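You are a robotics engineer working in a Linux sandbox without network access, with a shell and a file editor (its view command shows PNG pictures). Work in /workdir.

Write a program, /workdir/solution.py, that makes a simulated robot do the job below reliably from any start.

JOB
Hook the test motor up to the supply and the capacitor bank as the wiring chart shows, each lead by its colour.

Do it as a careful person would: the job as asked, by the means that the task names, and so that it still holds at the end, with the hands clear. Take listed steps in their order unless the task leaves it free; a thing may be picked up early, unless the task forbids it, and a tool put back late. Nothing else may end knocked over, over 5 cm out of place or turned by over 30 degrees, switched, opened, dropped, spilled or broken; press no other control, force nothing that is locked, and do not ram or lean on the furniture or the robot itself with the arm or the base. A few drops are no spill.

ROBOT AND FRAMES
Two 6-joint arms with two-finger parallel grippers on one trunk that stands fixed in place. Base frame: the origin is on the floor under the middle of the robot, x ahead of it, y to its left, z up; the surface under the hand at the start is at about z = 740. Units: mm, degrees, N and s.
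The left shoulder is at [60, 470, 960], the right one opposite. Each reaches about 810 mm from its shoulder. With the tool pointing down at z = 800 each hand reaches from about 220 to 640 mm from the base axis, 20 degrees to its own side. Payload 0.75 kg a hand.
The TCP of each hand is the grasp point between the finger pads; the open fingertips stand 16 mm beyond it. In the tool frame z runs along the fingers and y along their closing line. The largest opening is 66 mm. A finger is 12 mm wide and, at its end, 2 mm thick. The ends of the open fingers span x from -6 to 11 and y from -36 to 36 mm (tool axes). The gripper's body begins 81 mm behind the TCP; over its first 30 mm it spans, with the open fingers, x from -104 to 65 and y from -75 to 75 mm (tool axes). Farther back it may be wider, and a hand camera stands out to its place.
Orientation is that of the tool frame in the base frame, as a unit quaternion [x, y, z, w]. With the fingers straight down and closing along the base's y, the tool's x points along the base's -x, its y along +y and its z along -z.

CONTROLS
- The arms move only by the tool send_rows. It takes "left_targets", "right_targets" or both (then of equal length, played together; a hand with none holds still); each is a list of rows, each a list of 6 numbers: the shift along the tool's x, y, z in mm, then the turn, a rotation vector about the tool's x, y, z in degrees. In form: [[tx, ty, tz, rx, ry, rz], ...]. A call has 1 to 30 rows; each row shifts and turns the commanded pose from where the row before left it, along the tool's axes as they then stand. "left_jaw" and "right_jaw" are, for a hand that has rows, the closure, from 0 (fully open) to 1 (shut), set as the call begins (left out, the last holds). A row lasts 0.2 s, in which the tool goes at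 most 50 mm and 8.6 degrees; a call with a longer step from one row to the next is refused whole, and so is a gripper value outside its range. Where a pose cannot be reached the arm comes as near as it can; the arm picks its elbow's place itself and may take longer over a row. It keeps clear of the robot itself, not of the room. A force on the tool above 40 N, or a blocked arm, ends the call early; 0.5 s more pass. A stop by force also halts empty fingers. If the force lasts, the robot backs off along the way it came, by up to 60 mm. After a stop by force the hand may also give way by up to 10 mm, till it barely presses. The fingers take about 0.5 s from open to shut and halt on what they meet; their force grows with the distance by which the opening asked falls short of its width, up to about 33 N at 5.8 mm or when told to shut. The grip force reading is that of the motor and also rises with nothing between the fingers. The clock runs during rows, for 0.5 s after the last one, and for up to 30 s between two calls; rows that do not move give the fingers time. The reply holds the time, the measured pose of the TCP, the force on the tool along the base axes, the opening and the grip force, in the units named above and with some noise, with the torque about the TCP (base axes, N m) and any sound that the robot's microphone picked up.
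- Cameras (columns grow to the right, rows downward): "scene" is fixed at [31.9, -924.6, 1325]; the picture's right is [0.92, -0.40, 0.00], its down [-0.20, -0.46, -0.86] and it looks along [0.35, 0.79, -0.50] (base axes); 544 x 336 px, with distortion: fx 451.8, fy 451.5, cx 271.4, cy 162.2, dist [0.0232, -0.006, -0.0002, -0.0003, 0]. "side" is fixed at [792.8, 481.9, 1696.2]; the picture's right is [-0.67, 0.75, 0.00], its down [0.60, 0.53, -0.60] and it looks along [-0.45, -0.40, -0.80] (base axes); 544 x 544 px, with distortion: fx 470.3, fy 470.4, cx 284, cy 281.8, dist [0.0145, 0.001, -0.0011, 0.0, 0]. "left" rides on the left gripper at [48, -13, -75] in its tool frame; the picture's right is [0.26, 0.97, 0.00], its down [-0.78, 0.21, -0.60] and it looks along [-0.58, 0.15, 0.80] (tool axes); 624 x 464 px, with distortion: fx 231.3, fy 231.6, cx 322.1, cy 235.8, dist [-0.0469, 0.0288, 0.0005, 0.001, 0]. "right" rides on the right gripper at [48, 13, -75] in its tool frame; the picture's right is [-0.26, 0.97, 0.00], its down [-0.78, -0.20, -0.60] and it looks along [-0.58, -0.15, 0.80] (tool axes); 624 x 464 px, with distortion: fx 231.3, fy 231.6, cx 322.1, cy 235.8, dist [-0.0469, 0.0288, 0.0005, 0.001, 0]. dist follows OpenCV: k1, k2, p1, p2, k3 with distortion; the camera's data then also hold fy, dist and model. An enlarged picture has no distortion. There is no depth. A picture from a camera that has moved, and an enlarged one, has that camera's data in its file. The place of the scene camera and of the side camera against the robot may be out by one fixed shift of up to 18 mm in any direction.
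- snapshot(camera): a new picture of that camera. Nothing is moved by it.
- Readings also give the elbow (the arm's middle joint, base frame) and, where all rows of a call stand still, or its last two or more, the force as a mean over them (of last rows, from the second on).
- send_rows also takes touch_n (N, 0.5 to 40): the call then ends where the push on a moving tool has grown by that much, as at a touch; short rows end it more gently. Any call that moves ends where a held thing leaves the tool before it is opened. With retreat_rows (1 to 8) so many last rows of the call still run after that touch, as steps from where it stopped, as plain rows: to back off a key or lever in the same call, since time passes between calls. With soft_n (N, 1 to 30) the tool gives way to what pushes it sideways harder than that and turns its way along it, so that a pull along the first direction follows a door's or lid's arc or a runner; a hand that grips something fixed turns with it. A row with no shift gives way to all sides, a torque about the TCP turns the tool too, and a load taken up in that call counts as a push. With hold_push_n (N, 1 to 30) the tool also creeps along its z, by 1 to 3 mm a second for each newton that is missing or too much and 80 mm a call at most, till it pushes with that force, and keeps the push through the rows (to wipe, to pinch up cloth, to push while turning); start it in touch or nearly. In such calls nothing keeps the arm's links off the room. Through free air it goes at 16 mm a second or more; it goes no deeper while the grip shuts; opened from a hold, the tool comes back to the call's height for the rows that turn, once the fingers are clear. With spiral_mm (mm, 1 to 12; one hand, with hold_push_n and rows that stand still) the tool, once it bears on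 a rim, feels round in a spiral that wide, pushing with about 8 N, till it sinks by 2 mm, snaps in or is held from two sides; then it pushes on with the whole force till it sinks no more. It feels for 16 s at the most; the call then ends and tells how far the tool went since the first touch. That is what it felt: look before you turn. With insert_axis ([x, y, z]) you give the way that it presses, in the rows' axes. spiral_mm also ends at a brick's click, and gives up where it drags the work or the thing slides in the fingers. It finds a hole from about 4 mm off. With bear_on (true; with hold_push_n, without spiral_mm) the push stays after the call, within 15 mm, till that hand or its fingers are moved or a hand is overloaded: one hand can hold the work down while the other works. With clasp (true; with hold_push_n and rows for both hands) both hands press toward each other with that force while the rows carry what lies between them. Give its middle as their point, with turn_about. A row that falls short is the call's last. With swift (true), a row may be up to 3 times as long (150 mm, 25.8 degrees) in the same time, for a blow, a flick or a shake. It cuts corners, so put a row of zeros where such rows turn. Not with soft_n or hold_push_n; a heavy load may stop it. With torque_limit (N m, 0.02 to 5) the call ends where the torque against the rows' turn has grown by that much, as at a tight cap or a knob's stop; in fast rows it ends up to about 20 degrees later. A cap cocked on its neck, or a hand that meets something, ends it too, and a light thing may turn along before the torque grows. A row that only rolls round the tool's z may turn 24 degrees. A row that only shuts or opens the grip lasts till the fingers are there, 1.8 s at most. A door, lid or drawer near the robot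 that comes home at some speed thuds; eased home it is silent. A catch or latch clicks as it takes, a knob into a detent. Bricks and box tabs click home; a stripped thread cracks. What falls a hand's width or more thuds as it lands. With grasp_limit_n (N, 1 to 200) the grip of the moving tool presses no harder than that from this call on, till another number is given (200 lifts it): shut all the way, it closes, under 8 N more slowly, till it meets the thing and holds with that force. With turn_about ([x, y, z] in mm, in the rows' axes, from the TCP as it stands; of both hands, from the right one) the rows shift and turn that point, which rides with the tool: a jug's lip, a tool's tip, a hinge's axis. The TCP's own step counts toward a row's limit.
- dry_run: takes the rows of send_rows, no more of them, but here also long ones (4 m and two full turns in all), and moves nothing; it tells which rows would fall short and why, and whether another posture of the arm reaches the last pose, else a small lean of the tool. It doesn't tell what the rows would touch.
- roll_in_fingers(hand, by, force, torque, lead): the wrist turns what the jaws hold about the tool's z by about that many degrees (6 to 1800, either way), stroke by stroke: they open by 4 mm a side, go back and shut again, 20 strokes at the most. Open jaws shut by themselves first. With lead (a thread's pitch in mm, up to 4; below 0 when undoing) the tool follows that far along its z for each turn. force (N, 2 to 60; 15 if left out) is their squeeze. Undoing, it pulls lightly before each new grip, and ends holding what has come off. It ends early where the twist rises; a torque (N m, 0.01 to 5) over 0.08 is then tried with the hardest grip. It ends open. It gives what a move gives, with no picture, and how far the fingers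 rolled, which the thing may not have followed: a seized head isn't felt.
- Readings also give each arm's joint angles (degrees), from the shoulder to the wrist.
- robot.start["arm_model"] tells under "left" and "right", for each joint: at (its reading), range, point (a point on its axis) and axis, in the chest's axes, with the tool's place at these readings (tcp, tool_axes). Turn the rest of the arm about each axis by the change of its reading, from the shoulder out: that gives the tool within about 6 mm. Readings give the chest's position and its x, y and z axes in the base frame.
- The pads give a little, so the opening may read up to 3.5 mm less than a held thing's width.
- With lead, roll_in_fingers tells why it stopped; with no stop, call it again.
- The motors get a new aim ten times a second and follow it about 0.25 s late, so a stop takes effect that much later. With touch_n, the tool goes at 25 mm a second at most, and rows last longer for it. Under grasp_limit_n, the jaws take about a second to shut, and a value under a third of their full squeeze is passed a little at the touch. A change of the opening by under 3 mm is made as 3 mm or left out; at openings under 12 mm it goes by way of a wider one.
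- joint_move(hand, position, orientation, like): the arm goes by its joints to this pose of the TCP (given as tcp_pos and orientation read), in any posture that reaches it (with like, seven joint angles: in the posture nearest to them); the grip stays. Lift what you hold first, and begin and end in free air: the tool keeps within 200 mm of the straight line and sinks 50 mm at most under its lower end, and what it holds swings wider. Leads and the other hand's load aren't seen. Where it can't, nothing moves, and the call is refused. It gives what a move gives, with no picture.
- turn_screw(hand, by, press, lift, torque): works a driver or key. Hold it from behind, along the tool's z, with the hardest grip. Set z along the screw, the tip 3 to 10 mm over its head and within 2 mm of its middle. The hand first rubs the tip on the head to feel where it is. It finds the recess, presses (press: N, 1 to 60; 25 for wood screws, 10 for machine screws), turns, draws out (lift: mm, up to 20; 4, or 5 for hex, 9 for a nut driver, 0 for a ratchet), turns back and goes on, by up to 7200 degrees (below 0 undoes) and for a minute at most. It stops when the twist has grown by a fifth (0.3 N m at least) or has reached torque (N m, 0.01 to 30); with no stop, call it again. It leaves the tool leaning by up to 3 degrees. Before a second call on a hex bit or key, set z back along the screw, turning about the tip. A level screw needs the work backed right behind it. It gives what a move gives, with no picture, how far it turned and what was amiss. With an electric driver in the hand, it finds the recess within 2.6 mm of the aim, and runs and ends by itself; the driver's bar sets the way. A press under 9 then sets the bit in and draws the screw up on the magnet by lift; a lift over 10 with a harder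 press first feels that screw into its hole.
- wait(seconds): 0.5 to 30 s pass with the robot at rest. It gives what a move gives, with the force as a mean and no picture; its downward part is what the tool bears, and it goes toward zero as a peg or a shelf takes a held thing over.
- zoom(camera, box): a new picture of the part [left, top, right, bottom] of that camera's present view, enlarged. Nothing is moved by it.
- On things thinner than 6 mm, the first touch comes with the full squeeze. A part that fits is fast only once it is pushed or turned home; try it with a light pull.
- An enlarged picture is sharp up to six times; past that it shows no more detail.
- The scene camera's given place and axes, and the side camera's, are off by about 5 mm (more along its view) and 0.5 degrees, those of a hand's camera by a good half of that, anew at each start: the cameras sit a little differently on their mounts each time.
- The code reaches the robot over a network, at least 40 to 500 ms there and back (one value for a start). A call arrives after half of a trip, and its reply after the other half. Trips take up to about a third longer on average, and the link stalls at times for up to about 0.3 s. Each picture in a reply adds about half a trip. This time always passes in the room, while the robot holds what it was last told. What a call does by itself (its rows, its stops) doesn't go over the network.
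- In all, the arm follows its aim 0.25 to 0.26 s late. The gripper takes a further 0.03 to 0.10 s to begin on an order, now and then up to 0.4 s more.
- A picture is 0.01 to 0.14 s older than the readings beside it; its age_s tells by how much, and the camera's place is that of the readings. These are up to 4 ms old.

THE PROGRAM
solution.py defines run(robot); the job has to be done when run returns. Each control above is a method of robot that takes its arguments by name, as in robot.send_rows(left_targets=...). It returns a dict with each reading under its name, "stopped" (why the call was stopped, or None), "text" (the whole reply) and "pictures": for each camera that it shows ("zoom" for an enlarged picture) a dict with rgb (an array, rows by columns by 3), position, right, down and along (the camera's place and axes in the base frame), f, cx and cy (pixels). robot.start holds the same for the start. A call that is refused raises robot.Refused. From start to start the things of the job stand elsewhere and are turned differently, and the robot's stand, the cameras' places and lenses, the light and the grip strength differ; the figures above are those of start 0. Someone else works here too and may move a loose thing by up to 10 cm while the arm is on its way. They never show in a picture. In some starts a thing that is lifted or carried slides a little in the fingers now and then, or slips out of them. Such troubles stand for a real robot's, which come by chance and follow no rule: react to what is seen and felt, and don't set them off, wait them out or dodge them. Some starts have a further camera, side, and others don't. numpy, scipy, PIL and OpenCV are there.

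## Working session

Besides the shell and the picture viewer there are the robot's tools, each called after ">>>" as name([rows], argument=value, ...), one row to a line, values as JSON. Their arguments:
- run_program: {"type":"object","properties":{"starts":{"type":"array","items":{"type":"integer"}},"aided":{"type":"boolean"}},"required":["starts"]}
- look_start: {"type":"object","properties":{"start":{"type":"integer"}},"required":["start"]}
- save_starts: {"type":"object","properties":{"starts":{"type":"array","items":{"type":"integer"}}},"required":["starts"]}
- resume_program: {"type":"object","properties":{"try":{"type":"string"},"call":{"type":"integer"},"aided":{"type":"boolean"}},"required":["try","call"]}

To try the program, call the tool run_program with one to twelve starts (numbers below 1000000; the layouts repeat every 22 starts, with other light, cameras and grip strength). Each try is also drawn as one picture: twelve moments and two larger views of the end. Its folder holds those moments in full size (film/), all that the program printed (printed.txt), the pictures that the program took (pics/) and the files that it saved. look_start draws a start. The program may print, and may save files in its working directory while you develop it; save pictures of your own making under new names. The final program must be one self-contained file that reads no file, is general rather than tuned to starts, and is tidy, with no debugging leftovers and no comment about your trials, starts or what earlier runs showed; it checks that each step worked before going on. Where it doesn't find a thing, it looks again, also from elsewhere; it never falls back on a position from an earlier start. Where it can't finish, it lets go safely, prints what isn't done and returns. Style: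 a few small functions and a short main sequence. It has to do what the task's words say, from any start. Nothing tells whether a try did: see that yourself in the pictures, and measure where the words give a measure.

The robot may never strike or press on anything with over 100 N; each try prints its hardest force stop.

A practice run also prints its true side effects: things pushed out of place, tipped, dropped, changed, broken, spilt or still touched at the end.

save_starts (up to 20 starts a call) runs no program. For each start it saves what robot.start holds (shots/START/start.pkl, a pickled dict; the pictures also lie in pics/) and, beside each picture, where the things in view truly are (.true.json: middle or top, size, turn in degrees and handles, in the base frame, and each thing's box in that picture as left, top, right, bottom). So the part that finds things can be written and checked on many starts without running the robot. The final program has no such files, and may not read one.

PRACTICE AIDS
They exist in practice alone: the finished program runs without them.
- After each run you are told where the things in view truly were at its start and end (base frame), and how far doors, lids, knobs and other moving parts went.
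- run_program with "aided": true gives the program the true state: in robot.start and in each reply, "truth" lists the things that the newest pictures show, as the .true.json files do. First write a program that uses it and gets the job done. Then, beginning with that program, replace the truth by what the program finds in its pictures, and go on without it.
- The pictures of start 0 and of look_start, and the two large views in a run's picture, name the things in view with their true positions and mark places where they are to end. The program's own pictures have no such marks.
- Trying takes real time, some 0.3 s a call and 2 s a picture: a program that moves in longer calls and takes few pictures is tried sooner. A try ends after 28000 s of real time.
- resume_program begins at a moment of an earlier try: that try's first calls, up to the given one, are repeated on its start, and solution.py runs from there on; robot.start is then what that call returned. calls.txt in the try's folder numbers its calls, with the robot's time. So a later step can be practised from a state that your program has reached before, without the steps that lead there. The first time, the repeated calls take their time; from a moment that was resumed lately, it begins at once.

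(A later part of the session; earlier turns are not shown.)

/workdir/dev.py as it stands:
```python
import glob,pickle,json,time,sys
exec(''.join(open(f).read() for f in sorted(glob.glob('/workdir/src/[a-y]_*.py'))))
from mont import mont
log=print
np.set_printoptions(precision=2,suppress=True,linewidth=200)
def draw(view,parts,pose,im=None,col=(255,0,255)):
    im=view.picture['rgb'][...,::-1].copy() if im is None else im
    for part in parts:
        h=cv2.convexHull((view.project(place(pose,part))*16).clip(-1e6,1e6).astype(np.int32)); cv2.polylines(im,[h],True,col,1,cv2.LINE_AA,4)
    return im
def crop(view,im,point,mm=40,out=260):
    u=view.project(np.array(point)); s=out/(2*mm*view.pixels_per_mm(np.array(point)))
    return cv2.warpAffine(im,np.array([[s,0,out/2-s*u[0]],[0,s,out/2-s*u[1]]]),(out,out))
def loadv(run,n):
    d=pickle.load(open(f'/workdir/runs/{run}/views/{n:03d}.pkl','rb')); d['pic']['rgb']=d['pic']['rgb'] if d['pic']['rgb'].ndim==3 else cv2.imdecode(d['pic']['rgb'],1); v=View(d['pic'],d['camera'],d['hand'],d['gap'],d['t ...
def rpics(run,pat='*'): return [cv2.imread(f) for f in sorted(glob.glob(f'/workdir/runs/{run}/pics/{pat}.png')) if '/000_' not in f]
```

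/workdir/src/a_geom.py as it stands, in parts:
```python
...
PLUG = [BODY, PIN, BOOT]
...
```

```bash
cd /workdir; cut -c1-190 runs/020_start44/log.txt | grep -v "^  sight\|lying\|^  press" | head -120
```

```text
panel [366. -84. 788.   0.   0.   5.]
[347.4 -47.1 788.8   0.    0.    0.1] [-0.2  0.1 -0.1 -1.4  3.2 -0.6  2.3 -0.3  3.7 -0.2  0.2  0.1] [-1.  -0.3 -0.6  3.4  2.1 -1.7 -0.2  1.1 -2.1 -0.1 -0.1 -0.1]
['red', 'black', 'blue', 'white', 'green', 'yellow']
CHECKPOINT red call 49 clock 96.2 view 19
 plugs [(array([ 51., 413., -43.]), -13, 1, np.float32(0.01)), (array([ 41., 369., -44.]), -8, 2, np.float32(0.01))]
 plan 0.0 left (35, 0, 0, 0) [  32.7   23.6  143.3 -142.    20.4  -13.1] True
  hover 26 [ 0.5  2.4  1.7 -0.3 -0.3 -0.1]
  hover 27 [ 1.   2.8  1.4 -0.5 -0.6 -1.2]
  down [ 0.5  0.6  2.1 -0.2  0.5 -0.3] -1.41 [-5.8  2.2 15.8]
  gap 11.9
  held 28 [ 1.4  0.2 -3.2  0.8  1.3 -1.3] [0.6 1.  0.8] 11.9
CHECKPOINT red call 73 clock 124.9 view 29
    hanging [29] [224.3  64.7 910.7] [-16.2  -2.    7.5   2.8   0.8   1.3] score 1.42 [0.9 0.6 0.8] [(1, np.float64(1.28)), (1, np.float64(1.28)), (1, np.float64(1.28))]
    hanging [29, 30] [226.3  92.  894.4] [-27.6  -0.6  16.   -2.5  13.  -14.2] score 1.27 [0.7 0.4 0.3] [(-14, np.float64(0.89)), (-14, np.float64(0.9)), (27, np.float64(0.79))]
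    hanging [30, 31] [225.8  91.5 900.6] [ 1.8  0.8 -5.9 -3.3  6.7  3.7] score 0.79 [0.3 0.1 0.3] [(4, np.float64(0.48)), (-14, np.float64(0.47)), (44, np.float64(0.46))]
 setback the hanging plug is not in sight
CHECKPOINT red call 92 clock 160.3 view 32
    hanging [32] [223.4  63.6 910.6] [-15.2  -0.2   8.2   2.3   0.9   1. ] score 1.42 [0.9 0.6 0.8] [(1, np.float64(1.28)), (0, np.float64(1.28)), (1, np.float64(1.28))]
    hanging [32, 33] [224.6  76.6 904.9] [-13.   -0.7   5.6   0.4   6.8  17.9] score 1.39 [0.6 0.2 0.3] [(-4, np.float64(0.73)), (-4, np.float64(0.74)), (18, np.float64(0.74))]
    hanging [33, 34] [223.9  76.5 907.7] [  0.6   0.4  -2.8   0.4   3.1 -15.7] score 1.12 [0.4 0.2 0.4] [(4, np.float64(0.5)), (-16, np.float64(0.56)), (5, np.float64(0.5))]
  catch [-1.7  0.5  0.3 -0.2 -0.2  0.1] [ 71.1  24.2  93.9  18.1  23.7 -31.9]
  gap 0.0
 setback the fingers did not close on the hanging plug
CHECKPOINT red call 114 clock 191.4 view 35
    hanging [35] [224.3  68.  914.3] [-11.2  -0.3   8.7   2.3   2.3   0.7] score 1.43 [0.9 0.6 0.8] [(1, np.float64(1.27)), (1, np.float64(1.27)), (1, np.float64(1.27))]
    hanging [35, 36] [226.   95.7 899.4] [-28.3  -0.8  13.9  -0.4   6.   16.4] score 1.14 [0.4 0.3 0.4] [(-15, np.float64(0.53)), (-13, np.float64(0.54)), (16, np.float64(0.62))]
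    hanging [36, 37] [224.6  95.8 905.7] [ 1.2  1.  -6.2  2.6  4.4 13.9] score 0.96 [0.4 0.2 0.3] [(14, np.float64(0.53)), (-31, np.float64(0.45)), (34, np.float64(0.48))]
  catch [-0.4 -0.3  0.3  0.  -0.1  0. ] [ 81.4  29.3  86.2 -38.7  32.4  43.6]
  gap 6.8
 setback the fingers did not close on the hanging plug
CHECKPOINT red call 136 clock 221.7 view 38
    hanging [38] [223.2  64.4 912.4] [-13.2  -1.3   7.6   2.6   0.1   1.7] score 1.42 [0.9 0.6 0.8] [(2, np.float64(1.29)), (1, np.float64(1.29)), (1, np.float64(1.29))]
    hanging [38, 39] [224.8  86.5 899. ] [-22.2  -0.4  13.4  -1.4  10.6  -8.2] score 1.3 [0.7 0.5 0.3] [(-8, np.float64(0.85)), (-8, np.float64(0.85)), (23, np.float64(0.79))]
    hanging [39, 40] [224.2  85.1 904. ] [ 2.2  0.7 -4.7 -2.9  9.9  3.3] score 0.9 [0.4 0.2 0.4] [(3, np.float64(0.56)), (0, np.float64(0.5)), (33, np.float64(0.45))]
 setback the hanging plug is not in sight
CHECKPOINT black call 156 clock 258.8 view 41
 plugs [(array([ 231., -388.,  -37.]), -20, 1, np.float32(0.0))]
 plan -1.58 right (35, 0, 0, 0) [ 12.   37.1 106.4 -73.6  16.4 -82.6] True
  hover 50 [-2.1 -0.1 -0.1  0.1 -0.1  1.7]
  hover 51 [-2.3 -0.2 -0.1  0.2  0.1  2.4]
  down [ 1.6  1.3  0.6 -0.1  0.6  0.2] 0.42 [0.7 0.9 2.4]
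  gap 11.9
  held 52 [ 0.8 -0.2 -2.4 -1.1  0.2 -0.2] [0.9 1.  0.8] 11.9
CHECKPOINT black call 181 clock 288.1 view 53
    hanging [53] [253.1 -26.  904.7] [ 23.4  29.9  11.2  -1.9   2.9 -16.7] score 0.69 [0.3 0.5 0. ] [(-20, np.float64(0.33)), (-17, np.float64(0.43)), (25, np.float64(0.39))]
    hanging [53, 54] [253.1 -25.2 899.9] [ 0.5  0.1  4.9  0.3 -1.8  3.5] score 0.69 [0.2 0.4 0. ] [(4, np.float64(0.24)), (-47, np.float64(0.19)), (30, np.float64(0.19))]
    hanging [54, 55] [251.8 -23.4 898.8] [ 2.  -0.9  1.  -5.5  3.5  4.6] score 0.48 [0.  0.2 0. ] [(5, np.float64(0.09)), (-46, np.float64(0.07)), (43, np.float64(0.07))]
 setback the hanging plug is not in sight
CHECKPOINT black call 200 clock 324.5 view 56
    hanging [56] [184.7  -4.5 918.8] [ 45.4 -37.3   0.8  10.5  -2.5  -1.1] score 0.89 [0.5 0.  0. ] [(-1, np.float64(0.48)), (-23, np.float64(0.4)), (-1, np.float64(0.45))]
    hanging [56, 57] [183.7  -0.1 919.9] [ 4.3 -1.1 -1.1  5.9  5.4  0.6] score 0.89 [0.1 0.3 0.2] [(2, np.float64(0.23)), (1, np.float64(0.23)), (3, np.float64(0.19))]
    hanging [57, 58] [180.1   0.  921.6] [  0.2  -3.9  -0.6 -21.7  -8.   -1.5] score 0.39 [0.1 0.1 0. ] [(-2, np.float64(0.1)), (-17, np.float64(0.07)), (40, np.float64(0.09))]
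 setback the hanging plug is not in sight
CHECKPOINT black call 215 clock 344.7 view 59
    hanging [59] [183.4  -9.5 910.3] [ 39.  -38.4   9.2  10.9   6.5  -0.1] score 0.89 [0.5 0.  0. ] [(0, np.float64(0.49)), (-32, np.float64(0.43)), (1, np.float64(0.49))]
    hanging [59, 60] [182.3  -8.9 910.4] [ 0.5 -1.1  0.2  5.1 -3.5  0.2] score 0.83 [0.1 0.  0.1] [(0, np.float64(0.16)), (-11, np.float64(0.14)), (16, np.float64(0.14))]
    hanging [60, 61] [179.9  -7.8 908.5] [ 1.  -1.8  2.6 -9.9 -0.9 -0.9] score 0.41 [0.1 0.2 0. ] [(-1, np.float64(0.14)), (-27, np.float64(0.07)), (35, np.float64(0.1))]
 setback the hanging plug is not in sight
CHECKPOINT black call 229 clock 363.1 view 62
    hanging [62] [182.8 -14.  909.2] [ 42.7 -39.3  14.3  10.1   0.7  -1.1] score 0.78 [0.5 0.  0. ] [(0, np.float64(0.48)), (-1, np.float64(0.49)), (36, np.float64(0.42))]
    hanging [62, 63] [182.9 -16.2 909. ] [-2.3  0.1  0.2  0.2 -0.   1.4] score 0.85 [0.2 0.1 0.1] [(1, np.float64(0.29)), (-6, np.float64(0.23)), (0, np.float64(0.26))]
    hanging [63, 64] [176.  -16.  910.2] [  0.2  -7.    0.1 -21.   -1.9  -1.1] score 0.4 [0.1 0.1 0. ] [(-1, np.float64(0.09)), (-1, np.float64(0.09)), (39, np.float64(0.05))]
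 setback the hanging plug is not in sight
CHECKPOINT blue call 249 clock 398.8 view 65
 plugs [(array([ 23., 487., -35.]), 78, -1, np.float32(0.0)), (array([ 41., 467., -51.]), 50, 2, np.float32(0.02))]
 plan 0.0 left (35, 0, 0, 0) [ 28.2  27.6 126.6 -46.2  44.9 -33.4] True
  hover 73 None
 setback the plug is not where it was
CHECKPOINT blue call 268 clock 419.9 view 74
 plugs [(array([ 39., 459., -51.]), 50, 1, np.float32(0.03)), (array([ 20., 485., -42.]), 78, -2, np.float32(0.02))]
 plan -3.5 left (28, 0, 0, 0) [ 27.9  25.7 133.  -62.2  27.6 -43.4] True
  hover 82 [ 1.9 -0.7  2.1  0.2  0.9  0.5]
  hover 83 [ 5.4 -0.2  1.2 -0.3 -0.8 -1.1]
  down [ 0.5  1.1 -1.6 -0.4  0.2 -0.3] 1.59 [-6.2  0.  13.1]
  gap 11.9
  held 84 [ 0.8  0.2 -0.2 -0.4 -1.3 -0.9] [1.  0.6 1. ] 11.9
CHECKPOINT blue call 291 clock 441.8 view 85
    hanging [85] [215.3  47.6 907.8] [-0.9  7.4  9.6 -0.   2.8 31.9] score 0.87 [0.7 0.4 0.6] [(9, np.float64(0.54)), (-41, np.float64(0.63)), (32, np.float64(0.99))]
    hanging [85, 86] [215.3  34.6 918.2] [11.6 -7.  -9.9  0.  -3.7  0.4] score 0.65 [0.6 0.5 0.6] [(1, np.float64(0.87)), (0, np.float64(0.87)), (35, np.float64(0.68))]
    hanging [86, 87] [215.9  35.1 918.3] [-0.8 -0.2 -0.1  0.3 -1.4 -2.5] score 0.58 [0.7 0.3 0.6] [(-3, np.float64(0.93)), (-3, np.float64(0.9)), (33, np.float64(0.58))]
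 setback the hanging plug is not in sight
CHECKPOINT blue call 310 clock 478.5 view 88
    hanging [88] [215.   47.1 907.9] [ 2.7  7.6  9.5 -0.2  2.3 31.5] score 0.88 [0.8 0.3 0.7] [(8, np.float64(0.49)), (-46, np.float64(0.92)), (32, np.float64(1.03))]
    hanging [88, 89] [215.2  34.3 918.4] [ 11.2  -6.9 -10.    0.5  -3.3   0.4] score 0.62 [0.6 0.5 0.7] [(1, np.float64(0.85)), (0, np.float64(0.88)), (32, np.float64(0.67))]
    hanging [89, 90] [215.2  34.5 919.3] [-0.2  0.  -0.9 -0.1 -0.2 -1.4] score 0.56 [0.6 0.4 0.7] [(-1, np.float64(0.85)), (-1, np.float64(0.88)), (30, np.float64(0.54))]
 setback the hanging plug is not in sight
CHECKPOINT blue call 325 clock 500.3 view 91
    hanging [91] [217.   57.2 908.2] [-6.5  5.3 11.4 -1.4 -3.2 36.5] score 0.8 [0.7 0.2 0.8] [(10, np.float64(0.62)), (-44, np.float64(0.7)), (36, np.float64(0.95))]
    hanging [91, 92] [223.4  45.8 910.5] [  5.2 -11.9  -3.   12.  -19.  -21.5] score 0.55 [0.4 0.1 0.2] [(-22, np.float64(0.43)), (-21, np.float64(0.39)), (47, np.float64(0.36))]
    hanging [92, 93] [226.1  47.6 911. ] [ -2.4  -2.    0.8 -10.2  11.7   4.2] score 0.5 [0.3 0.2 0.2] [(4, np.float64(0.38)), (-13, np.float64(0.26)), (15, np.float64(0.16))]
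 setback the hanging plug is not in sight
CHECKPOINT white call 347 clock 541.6 view 94
 plugs []
 plugs [(array([ 182., -267.,  -40.]), 103, -2, np.float32(0.0)), (array([ 232., -259.,  -40.]), 87, 0, np.float32(0.0))]
 plan 0.0 right (35, 0, 0, 0) [   5.4   52.1   74.7 -140.9  -59.5 -105.8] True
  hover 104 [ 0.8  0.   0.2  0.7 -1.2 -0.8]
  hover 105 [ 0.9 -0.3  0.2  0.8 -1.2  3.2]
  down [ 0.2  1.1  1.1 -0.1  0.5 -0.3] -0.77 [-0.3 -1.   9. ]
  gap 11.9
  held 106 [ 1.  -0.2 -0.  -0.8 -1.   2.6] [1.  0.6 1. ] 11.9
CHECKPOINT white call 377 clock 585.5 view 107
    hanging [107] [236.3 -56.1 915.5] [-3.5 14.5  1.8 -3.3  3.3  1. ] score 1.18 [0.8 0.1 0.7] [(1, np.float64(1.05)), (-14, np.float64(0.84)), (1, np.float64(1.05))]
    hanging [107, 108] [235.7 -53.1 917.6] [ 3.1 -0.6 -2.  -0.1 -3.5 -1.8] score 1.31 [0.9 0.3 0.8] [(-2, np.float64(1.15)), (-2, np.float64(1.15)), (-2, np.float64(1.15))]
    hanging [108, 109] [235.6 -53.5 917.3] [-0.4 -0.1  0.3  0.2  0.6  1. ] score 1.32 [0.7 0.5 0.8] [(1, np.float64(1.07)), (1, np.float64(1.07)), (1, np.float64(1.07))]
  catch [ 0.8 -1.2  1.   0.4  0.1  0.3] [ 65.3  19.1 105.4  66.3  16.  -82.7]
  gap 11.9
CHECKPOINT white call 398 clock 626.2 view 110
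  carry TH [  58.2  -12.3  106.1  -37.9  -50.7 -135.1] [ 68.1  31.3 118.8  27.2 -27.8 -17.5] 50 -9.96
  held 110 [ 0.4 -0.1 -0.1  1.2 -2.7 -0.4] [0.6 0.4 0.5] 11.9
  aim 111 [-1.   1.3 -0. ] [-0.  -0.3  0.1] 10 1.0
  held 112 [ 1.5  0.2 -0.2  0.7 -0.5 -1.3] [0.6 0.5 0.2] 11.9
  aim 113 [-1.2  1.   0.2] [-0.  -0.4  0.2] 9 1.0
  over [-1.1 -0.6 -3.6 -0.1 -0.3  0. ] 643.0
  !! stopped send_rows  it sank and bears again, or is held from two sides; the com plug_in
  .. the right tool went since the first touch: [0.0, 0.2, -5.4]
  felt [-2.1 -0.2 10.3  0.5 -0.5  0.6] [-1.7 -3.9  9.4] 651.8 
  unload [-0.9 -0.6 14.3 -0.  -0.2  0. ] [-3.  -2.1  0.5]
 seated TH
CHECKPOINT white call 421 clock 671.3 view 114
  carry TEMP [ 52.2  24.2  97.6 -33.2  90.6 141.3] [ 71.4  49.2  73.6 -33.9  91.2 141.3] 60 -3.75
```

View /workdir/runs/020_start44/film.png

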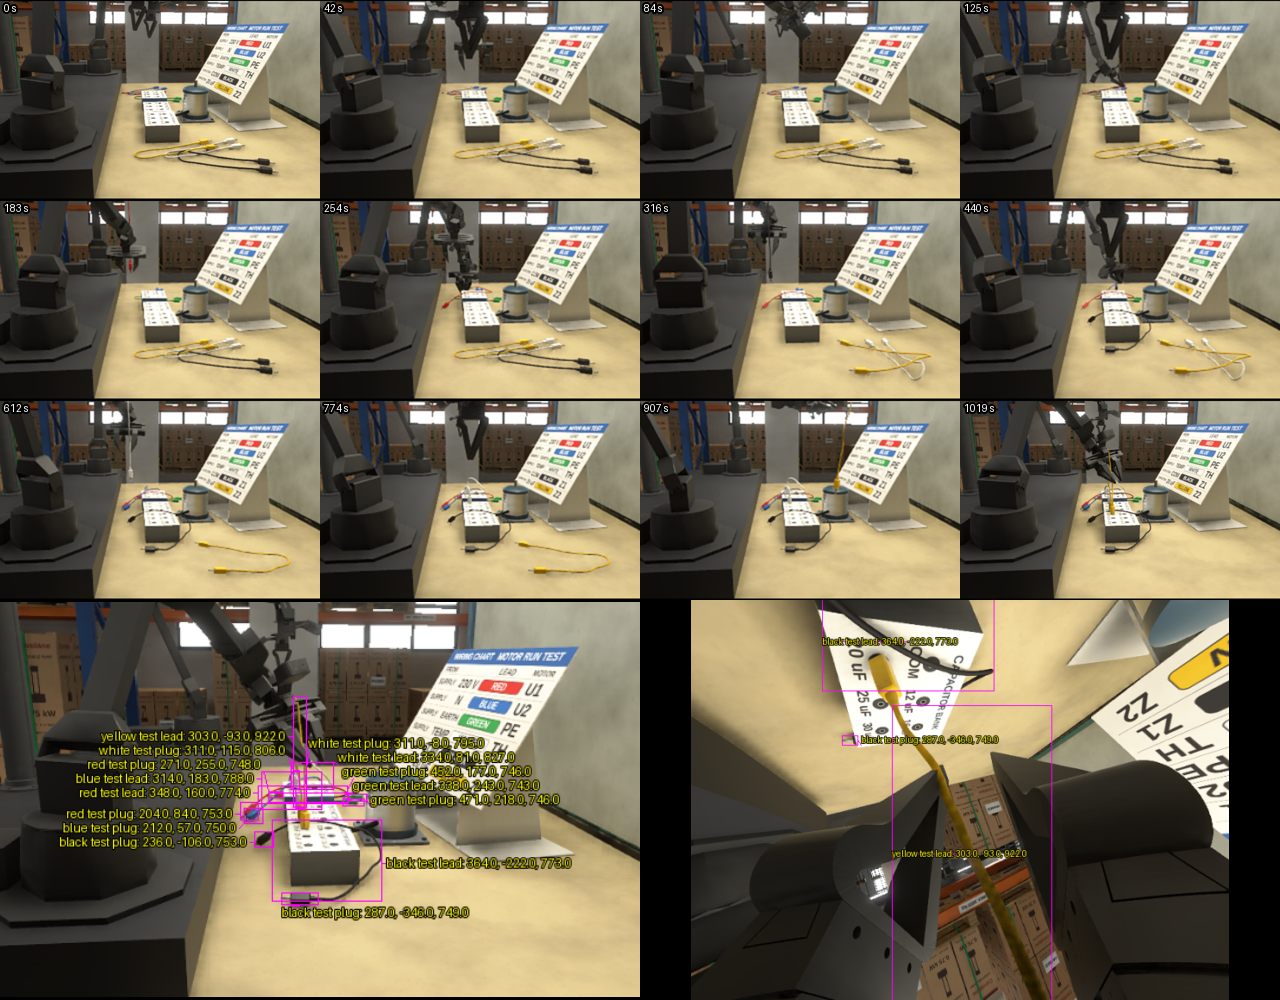

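```bash
cd /workdir && cat mont.py | head -30; cat > t33.py <<'E'
from dev import *
import sys
run=sys.argv[1]; ims=[]
for n in map(int,sys.argv[2:]):
    v=loadv(run,n); im=v.picture['rgb'][...,::-1].copy(); pl=v.d['loc'].get('plug')
    if pl is not None: im=draw(v,PLUG,pl,im)
    cv2.putText(im,str(n),(5,25),0,0.9,(0,255,0),2); ims.append(cv2.resize(im,(416,309),interpolation=cv2.INTER_AREA))
while len(ims)%3: ims.append(ims[0]*0)
cv2.imwrite('v/a.png',np.vstack([np.hstack(ims[i:i+3]) for i in range(0,len(ims),3)]))
E
python3 t33.py 020_start44 29 30 31 53 54 55 85 86 87 107 108 109
```

```text
import cv2, numpy as np, sys
def mont(ims, cols, scale=1.0, labels=None):
    ims=[cv2.resize(i,None,fx=scale,fy=scale,interpolation=cv2.INTER_AREA if scale<1 else cv2.INTER_CUBIC) if scale!=1 else i.copy() for i in ims]
    h=max(i.shape[0] for i in ims); w=max(i.shape[1] for i in ims)
    rows=(len(ims)+cols-1)//cols
    o=np.zeros((rows*h,cols*w,3),np.uint8)
    for k,i in enumerate(ims):
        if i.ndim==2: i=cv2.cvtColor(i,cv2.COLOR_GRAY2BGR)
        if labels: cv2.putText(i,str(labels[k]),(3,16),0,0.55,(0,255,255),2)
        o[k//cols*h:k//cols*h+i.shape[0],k%cols*w:k%cols*w+i.shape[1]]=i
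    return o
```

View /workdir/v/a.png

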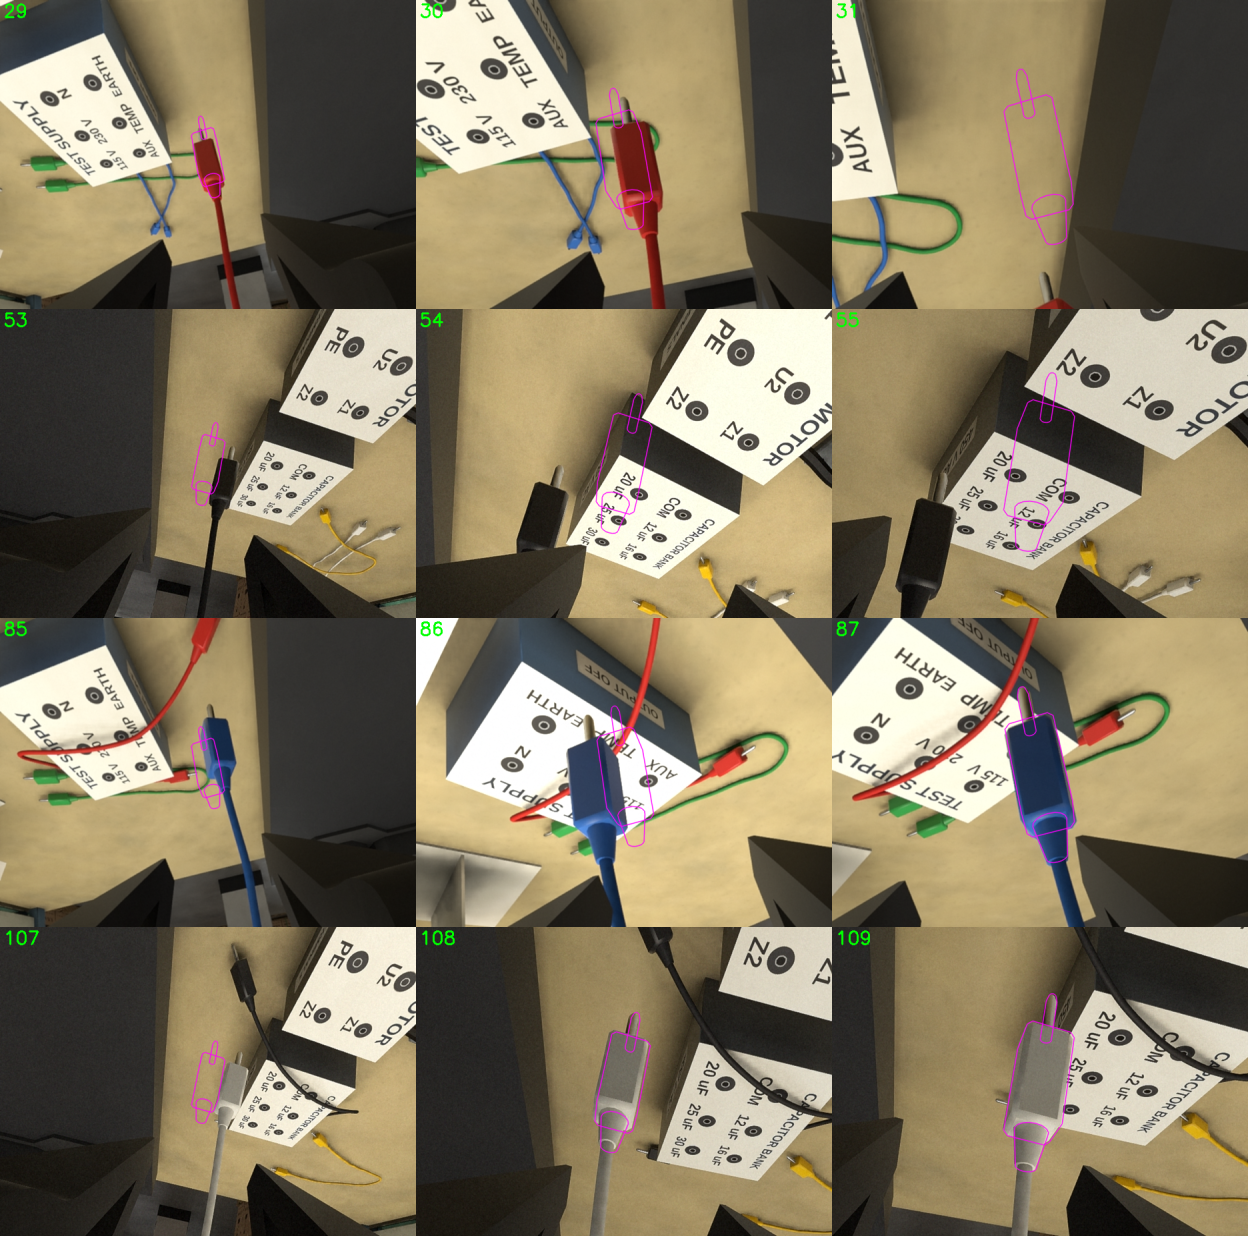

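```bash
cd /workdir && cut -c1-150 runs/020_start44/log.txt | grep -v "^  sight\|lying" | sed 's/np.float64//g' | tail -n +121 | grep -v "^  hover\|^  down\|^  gap"; echo ======; cut -c1-150 runs/020_start47/log.txt | grep -v "^  sight\|lying" | sed 's/np.float64//g' | head -75
```

```text
CHECKPOINT white call 421 clock 671.3 view 114
  carry TEMP [ 52.2  24.2  97.6 -33.2  90.6 141.3] [ 71.4  49.2  73.6 -33.9  91.2 141.3] 60 -3.75
  held 114 [ 0.4 -0.1 -2.3 -0.3 -2.1 -0.4] [1.  0.9 0.9] 11.9
  aim 115 [0.1 0.1 0.3] [ 0.  0. -0.] 4 1.0
  held 116 [-0.4  0.  -2.7  0.8  8.4  0.8] [0.7 0.6 0.8] 11.9
  aim 117 [-0.   0.1  0.1] [ 0.  0. -0.] 6 1.0
  over [ 1.2  0.4 -2.7  0.3 -0.1  0.1] 686.2
  .. the left tool went since the first touch: [5.8, -2.3, -0.6]
  felt [-0.2 -6.3 -1.7  1.1 -1.1 -0.4] [-0.7  0.5 10.4] 703.4 
  unload [ 0.3 -6.9 -2.   0.1 -0.2  0.3] [ 1.8 -5.6 -0.7]
  held 118 [-0.   0.   2.5 -0.5 -4.4 -0.4] [0.9 0.7 0.9] 11.9
  aim 119 [-0.1  0.1 -0. ] [-0.  0.  0.] 4 1.0
  held 120 [ 0.3 -0.   0.  -0.3 -4.3 -0.6] [0.9 0.8 1. ] 11.9
  aim 121 [-0.   0.1  0.1] [0. 0. 0.] 6 1.0
  over [ 1.3 -0.1 -2.9  0.2 -0.  -0. ] 714.2
  .. the left tool went since the first touch: [3.8, -2.3, -0.1]
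  felt [ 5.1 -9.1  0.6  2.5  0.5 -1.3] [-1.   0.4  9.6] 732.4 
  unload [ 5.6 -1.8  0.2 -0.5 -0.3 -0.6] [ 0.1 -0.2  0.7]
  held 122 [-0.   0.  -0.1 -0.  -1.6 -0.2] [1.  0.8 1. ] 11.9
  aim 123 [0.2 0.1 0.4] [ 0.1  0.  -0. ] 5 1.0
  held 124 [ 1.8 -0.2  0.   0.2  0.7 -1.4] [0.8 0.8 1. ] 11.9
  aim 125 [-0.   0.  -0.2] [-0.  0.  0.] 6 1.0
  over [-0.3  0.1 -3.7 -0.   0.  -0.4] 744.2
  !! stopped send_rows  it sank and bears again, or is held from two sides; the com plug_in
  .. the left tool went since the first touch: [-2.8, -0.9, -8.6]
  felt [ 1.7  1.6  8.8  1.3 -0.   1. ] [-1.1 -0.3  9.6] 754.3 
  press 14 [2.  1.6 8.9 0.5 0.4 0.3] [-1.   6.7  3.8] 
  press 20 [ 1.6  1.8 12.4  0.1 -0.3 -0.3] [ 1.6 -3.7 18.5] 
  press 25 [ 1.6  1.7 12.5  0.1 -0.4 -0.3] [ 0.6 -0.1 24.3] 
  press 29 [ 1.7  1.6 13.7 -0.2 -0.  -0.3] [ 1.5 -7.3 31.1] heard: snap
  unload [ 2.   1.3 12.6 -0.1  0.2 -0.6] [ 0.8 -3.1 -1. ]
 seated TEMP
CHECKPOINT green call 471 clock 774.7 view 126
 plugs [(array([111., 272., -39.]), -19, -9, np.float32(0.0))]
 plan -8.67 left (35, 0, -26, 0) [  23.7   31.4  124.   -51.   -26.3 -109.8] True
 setback the plug is not where it was
CHECKPOINT green call 486 clock 794.7 view 130
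 plugs [(array([ 93., 230., -46.]), -19, 1, np.float32(0.01))]
 plan -16.37 left (35, 0, -26, 0) [  31.6   33.   122.8  -37.4  -24.3 -116.8] True
 setback the plug is not where it was
CHECKPOINT green call 501 clock 811.1 view 136
 plugs [(array([112., 272., -41.]), -21, 5, np.float32(0.0))]
 plan -12.17 left (28, 0, -26, 0) [ 21.7  32.2 118.2 -86.4 -26.  -78.8] True
 setback the plug is not where it was
CHECKPOINT green call 520 clock 831.3 view 142
 plugs [(array([ 93., 230., -46.]), -19, 1, np.float32(0.01))]
 plan -16.48 left (35, 0, -26, 0) [  31.6   33.   122.8  -37.1  -24.3 -116.9] True
 setback the plug is not where it was
CHECKPOINT yellow call 536 clock 847.5 view 148
 plugs [(array([ 103., -268.,  -38.]), 151, 3, np.float32(0.01)), (array([ 105., -421.,  -39.]), 175, 0, np.float32(0.01))]
 plan -1.7 right (35, 0, 0, 0) [  11.7   50.6   77.2 -161.7  -84.  -147.3] True
  held 158 [-0.6 -0.2  2.6 -1.  -0.1  1.3] [0.8 1.  0.8] 11.9
CHECKPOINT yellow call 565 clock 889.3 view 159
    hanging [159] [221.9 -62.2 922.7] [-9.7  0.7  0.1  4.3 -1.6 -3.8] score 1.46 [0.9 0.9 0.8] [(-4, (1.33)), (-10, (1.12)), (-4, 
    hanging [159, 160] [222.  -61.4 923.4] [ 0.8  0.1 -0.8 -0.2 -0.1  0.8] score 1.48 [0.9 0.7 0.8] [(1, (1.27)), (-3, (1.26)), (1
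    hanging [160, 161] [222.2 -60.5 925.1] [ 0.8  0.1 -1.7  0.1 -1.4 -1.4] score 1.48 [0.8 0.5 0.7] [(-1, (1.12)), (-2, (1.11)), (
  catch [ 1.  -1.3  1.   0.1 -0.1  0.5] [  66.7   18.4  106.9 -100.3  -21.5   93.8]
CHECKPOINT yellow call 588 clock 933.4 view 162
  carry Z2 [  66.6   18.4  106.9 -100.9  -21.7   94.5] [ 71.9  41.1  92.4  86.7 -19.8 -70.1] -50 -6.6
  held 162 [ 0.3  0.2 -3.4 -0.2 -2.2 -1. ] [0.9 0.3 0.9] 11.9
  aim 163 [ 0.8  0.2 -0.1] [ 0.3 -0.3  0.3] 11 1.0
  held 164 [ 0.3 -0.  -0.1  0.1  1.4  0.1] [0.9 0.4 0.9] 11.9
  aim 165 [0.3 0.1 0. ] [ 0.3 -0.3  0.2] 9 1.0
  over [-0.5  1.8 -2.  -0.2  0.  -0.3] 950.2
  !! stopped send_rows  it sank and bears again, or is held from two sides; the com plug_in
  .. the left tool went since the first touch: [-0.7, 0.4, -7.8]
  felt [-2.7  0.4  8.6  0.  -1.5 -0.2] [-1.2  2.9  7.3] 956.1 
  press 14 [-2.6  0.2  8.7 -0.  -1.2 -0.1] [ 1.  -1.9  7. ] 
  press 20 [-1.8 -0.3 10.   0.5 -0.7 -0.2] [ 3.  -6.1 18.2] 
  press 25 [-0.3  0.  14.9 -0.2 -0.1  0.4] [ 2.8 -5.8 18.7] heard: snap
  unload [-0.7  0.4 14.5 -0.1 -0.1 -0.5] [-0.9 -0.9 -0.2]
 seated Z2
CHECKPOINT yellow call 611 clock 979.6 view 166
  carry 20 uF [ 43.1  18.7 110.5 138.  -93.  -35. ] [ 71.5  44.1  87.8 137.7 -93.  -34.9] -60 -7.81
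  held 166 [ 1.   0.  -0.4  1.7 -1.6  0.3] [0.7 0.9 0.5] 11.9
  aim 167 [-0.1  0.  -0.1] [ 0. -0. -0.] 5 1.0
  held 168 [ 0.3 -0.  -0.2  0.9 -1.   1.6] [0.8 0.8 0.8] 11.9
  aim 169 [ 0.   0.  -0.1] [ 0. -0.  0.] 5 1.0
  over [ 0.3 -0.5 -3.2  0.1  0.4  0.2] 991.5
  !! stopped send_rows  it sank and bears again, or is held from two sides; the com plug_in
  .. the right tool went since the first touch: [-2.1, -5.3, -7.2]
  felt [-0.9 -0.3  6.7 -2.8  1.2 -0.9] [-1.2  2.3  9.3] 1002.8 
  press 14 [-0.8 -0.4  6.5 -1.4  1.1 -0.4] [ 1.  -6.8  3.1] 
  press 20 [-1.2 -0.7 13.4  0.3  0.4  0.2] [ 2.3  5.4 11.9] heard: snap
  unload [-0.8 -0.3 13.4  0.4  0.3 -0.1] [1.6 2.9 1.1]
 seated 20 uF
  !! stopped send_rows  the force on the tool passed its limit at 40 N (the reading move
 setback stopped in row 4 (right hand): the force on the tool passed its limit at 40 N (the readings are from after the stop); the commanded pose is n
  !! stopped send_rows  the force on the tool passed its limit at 40 N (the reading move
======
panel [402. -88. 788.   0.   0.   0.]
[ 406.2 -100.2  785.7    0.     0.     0.2] [-0.5  0.   0.2  1.  -1.   0.5 -2.1  0.3  1.1  0.1 -0.1 -0. ] [-1.   0.1  0.2  1.9 -1.5  2.   1.7  0.3  0.
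['red', 'black', 'blue', 'yellow', 'white', 'green']
CHECKPOINT red call 45 clock 99.0 view 17
 plugs [(array([194., 378., -41.]), -28, 0, np.float32(0.0)), (array([173., 339., -41.]), -28, 0, np.float32(0.01))]
 plan -4.0 left (35, 0, -12, 0) [  13.4   43.9   92.6 -121.   -20.   -64.5] True
  hover 25 None
 setback the plug is not where it was
CHECKPOINT red call 65 clock 126.1 view 26
 plugs []
 plugs [(array([174., 339., -40.]), -28, 0, np.float32(0.0))]
 plan -5.73 left (35, 0, -12, 0) [  18.8   42.5   95.  -119.2  -16.3  -62.2] True
  hover 42 [-1.3  0.6 -0.7 -0.5 -1.2 -2.4]
  hover 43 [-1.5  0.7 -0.6 -0.5 -1.  -0.5]
  down [-0.5 -1.4  0.3  0.1  0.  -0.2] -0.84 [-7.9  3.5  8.4]
  gap 11.9
  held 44 [-1.9  0.5 -0.6  1.5 -0.1 -0.9] [0.6 0.6 0.8] 11.9
CHECKPOINT red call 101 clock 165.1 view 45
    hanging [45] [290.3  54.9 913.1] [-2.1 -6.   2.5 -0.1  4.9  2.3] score 1.47 [0.9 0.9 0.8] [(2, (1.35)), (2, (1.35)), (14, np.f
    hanging [45, 46] [289.8  51.1 916.8] [ 4.1  0.3 -3.3  0.2 -2.9  0.7] score 1.47 [0.8 0.7 0.6] [(1, (1.07)), (1, (1.08)), (9, n
    hanging [46, 47] [289.6  50.4 917.6] [ 0.7  0.2 -0.8  0.3 -0.6 -1.1] score 1.47 [0.8 0.3 0.7] [(-1, (1.11)), (-1, (1.12)), (7,
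  catch [-0.6  0.2  0.2 -0.1  0.1 -0.3] [ 59.5  22.6  98.   55.4  27.2 -78. ]
  gap 11.9
CHECKPOINT red call 121 clock 208.0 view 48
  carry U1 [ 59.5  22.6  98.   55.1  27.2 -77.6] [ 66.6  40.4  94.4 -73.8  48.7 116.9] 0 0.0
  held 48 [-0.7  0.1 -1.5  0.8 -0.9 -0.2] [0.6 0.5 0.8] 11.9
  aim 49 [ 1.1 -0.   0.9] [-0.2  0.6 -0.1] 9 1.0
  held 50 [ 0.7  0.2 -0.3 -0.5  2.1  1.2] [0.6 0.9 0.8] 11.9
  aim 51 [1.3 0.4 0.5] [-0.2  0.6 -0.1] 8 1.0
  over [-0.8 -1.2 -3.2  0.1 -0.2  0.1] 225.2
  !! stopped send_rows  it sank and bears again, or is held from two sides; the com plug_in
  .. the right tool went since the first touch: [-0.6, 0.3, -9.2]
  felt [-1.9 -0.3 13.   0.6 -2.1  0.2] [-1.  -1.2  9.2] 234.0 heard: snap
  unload [-1.7  0.  13.1  0.2 -0.3  0. ] [0.  0.9 0.6]
 seated U1
CHECKPOINT red call 139 clock 249.0 view 52
  carry 230 V [ 51.9  17.8 114.2 101.4 -49.9 -55.9] [ 67.7  39.8  97.5 100.7 -49.5 -55.6] 0 0.0
  held 52 [-0.7  0.1 -0.4  0.1 -1.3  0.7] [0.6 0.5 0.9] 11.9
  aim 53 [-0.4  0.2  0.5] [ 0.1 -0.1  0.1] 5 1.0
  held 54 [-0.5  0.1 -0.1 -0.  -1.   0.3] [0.6 0.7 0.8] 11.9
  aim 55 [-0.6  0.1  0.4] [ 0.1 -0.2 -0. ] 6 1.0
  over [ 0.1 -0.  -3.1  0.2  0.  -0.1] 266.2
  !! stopped send_rows  it sank and bears again, or is held from two sides; the com plug_in
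  .. the left tool went since the first touch: [-0.5, 1.0, -5.6]
  felt [-0.9  0.2 13.   1.5 -1.1  0.7] [-2.2  3.   9.4] 278.4 heard: snap
  unload [-1.   0.1 13.   0.3  0.1  0. ] [-1.   1.4  1.6]
 seated 230 V
  !! stopped send_rows  the force on the tool passed its limit at 40 N (the reading move
 setback stopped in row 4 (left hand): the force on the tool passed its limit at 40 N (the readings are from after the stop); the commanded pose is no
CHECKPOINT black call 164 clock 294.8 view 56
  !! stopped send_rows  the force on the tool passed its limit at 40 N (the reading move
 setback stopped in row 3 (left hand): the force on the tool passed its limit at 40 N (the readings are from after the stop); the commanded pose is no
CHECKPOINT black call 169 clock 300.3 view 56
  !! stopped send_rows  the force on the tool passed its limit at 40 N (the reading move
 setback stopped in row 4 (left hand): the force on the tool passed its limit at 40 N (the readings are from after the stop); the commanded pose is no
CHECKPOINT black call 174 clock 306.1 view 56
  !! stopped send_rows  the force on the tool passed its limit at 40 N (the reading move
 setback stopped in row 4 (left hand): the force on the tool passed its limit at 40 N (the readings are from after the stop); the commanded pose is no
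CHECKPOINT black call 179 clock 311.9 view 56
  !! stopped send_rows  the force on the tool passed its limit at 40 N (the reading move
 setback stopped in row 4 (left hand): the force on the tool passed its limit at 40 N (the readings are from after the stop); the commanded pose is no
CHECKPOINT blue call 185 clock 318.1 view 56
  !! stopped send_rows  the force on the tool passed its limit at 40 N (the reading move
 setback stopped in row 3 (left hand): the force on the tool passed its limit at 40 N (the readings are from after the stop); the commanded pose is no
CHECKPOINT blue call 190 clock 323.8 view 56
  !! stopped send_rows  the force on the tool passed its limit at 40 N (the reading move
 setback stopped in row 3 (left hand): the force on the tool passed its limit at 40 N (the readings are from after the stop); the commanded pose is no
CHECKPOINT blue call 195 clock 329.5 view 56
  !! stopped send_rows  the force on the tool passed its limit at 40 N (the reading move
 setback stopped in row 3 (left hand): the force on the tool passed its limit at 40 N (the readings are from after the stop); the commanded pose is no
CHECKPOINT blue call 200 clock 335.2 view 56
  !! stopped send_rows  the force on the tool passed its limit at 40 N (the reading move
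 setback stopped in row 3 (left hand): the force on the tool passed its limit at 40 N (the readings are from after the stop); the commanded pose is no
CHECKPOINT yellow call 206 clock 341.4 view 56
  !! stopped send_rows  the force on the tool passed its limit at 40 N (the reading move
```

```bash
cd /workdir && ls runs/020_start47/film runs/020_start47/over; cat ov.py; python3 - <<'E'
import cv2,glob,numpy as np
from mont import mont
f=sorted(glob.glob('runs/020_start47/over/*'))
print(f)
E
```

```text
runs/020_start47/film:
00_0s.png
01_23s.png
02_42s.png
03_70s.png
04_97s.png
05_126s.png
06_149s.png
07_187s.png
08_234s.png
09_293s.png
10_345s.png
11_411s.png

runs/020_start47/over:
0061_setback.jpg
0103_lifted.jpg
0105_circled.jpg
0159_setback.jpg
0163_red.jpg
0166_setback.jpg
0171_setback.jpg
0176_setback.jpg
0181_setback.jpg
0184_black.jpg
0187_setback.jpg
0192_setback.jpg
0197_setback.jpg
0202_setback.jpg
0205_blue.jpg
0208_setback.jpg
0213_setback.jpg
0218_setback.jpg
0223_setback.jpg
0226_yellow.jpg
0229_setback.jpg
0234_setback.jpg
0239_setback.jpg
0244_setback.jpg
0247_white.jpg
0250_setback.jpg
0255_setback.jpg
0260_setback.jpg
0265_setback.jpg
0268_green.jpg
import cv2,glob,sys
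from mont import mont
ims=[]; w=420; cols=3
for a in sys.argv[1:]:
    if a.startswith('w='): w=int(a[2:]); continue
    if a.startswith('cols='): cols=int(a[5:]); continue
    if '_' in a: r=a.replace('_','_start'); continue
    fs=sorted(glob.glob(f'runs/{r}/over/*'))
    f=fs[-1] if a=='end' else min(fs,key=lambda f:abs(int(f.split('/')[-1][:4])-int(a)))
    ims.append((f,r))
out=[]
for f,r in ims:
    im=cv2.resize(cv2.imread(f),(w,int(w*.8)),interpolation=cv2.INTER_AREA); cv2.putText(im,r[9:]+':'+f.split('/')[-1][:-4],(3,14),0,.5,(0,255,255),1); out.append(im)
cv2.imwrite('v/a.png',mont(out,cols))
['runs/020_start47/over/0061_setback.jpg', 'runs/020_start47/over/0103_lifted.jpg', 'runs/020_start47/over/0105_circled.jpg', 'runs/020_start47/over/0159_setback.jpg', 'runs/020_start47/over/0163_red.jpg', 'runs/020_start47/over/0166_setback.jpg', 'runs/020_start47/over/0171_setback.jpg', 'runs/020_start47/over/0176_setback.jpg', 'runs/020_start47/over/0181_setback.jpg', 'runs/020_start47/over/0184_black.jpg', 'runs/020_start47/over/0187_setback.jpg', 'runs/020_start47/over/0192_setback.jpg', 'runs/020_start47/over/0197_setback.jpg', 'runs/020_start47/over/0202_setback.jpg', 'runs/020_start47/over/0205_blue.jpg', 'runs/020_start47/over/0208_setback.jpg', 'runs/020_start47/over/0213_setback.jpg', 'runs/020_start47/over/0218_setback.jpg', 'runs/020_start47/over/0223_setback.jpg', 'runs/020_start47/over/0226_yellow.jpg', 'runs/020_start47/over/0229_setback.jpg', 'runs/020_start47/over/0234_setback.jpg', 'runs/020_start47/over/0239_setback.jpg', 'runs/020_start47/over/0244_setback.jpg', 'runs/020_start47/over/0247_white.jpg', 'runs/020_start47/over/0250_setback.jpg', 'runs/020_start47/over/0255_setback.jpg', 'runs/020_start47/over/0260_setback.jpg', 'runs/020_start47/over/0265_setback.jpg',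 'runs/020_start47/over/0268_green.jpg']
```

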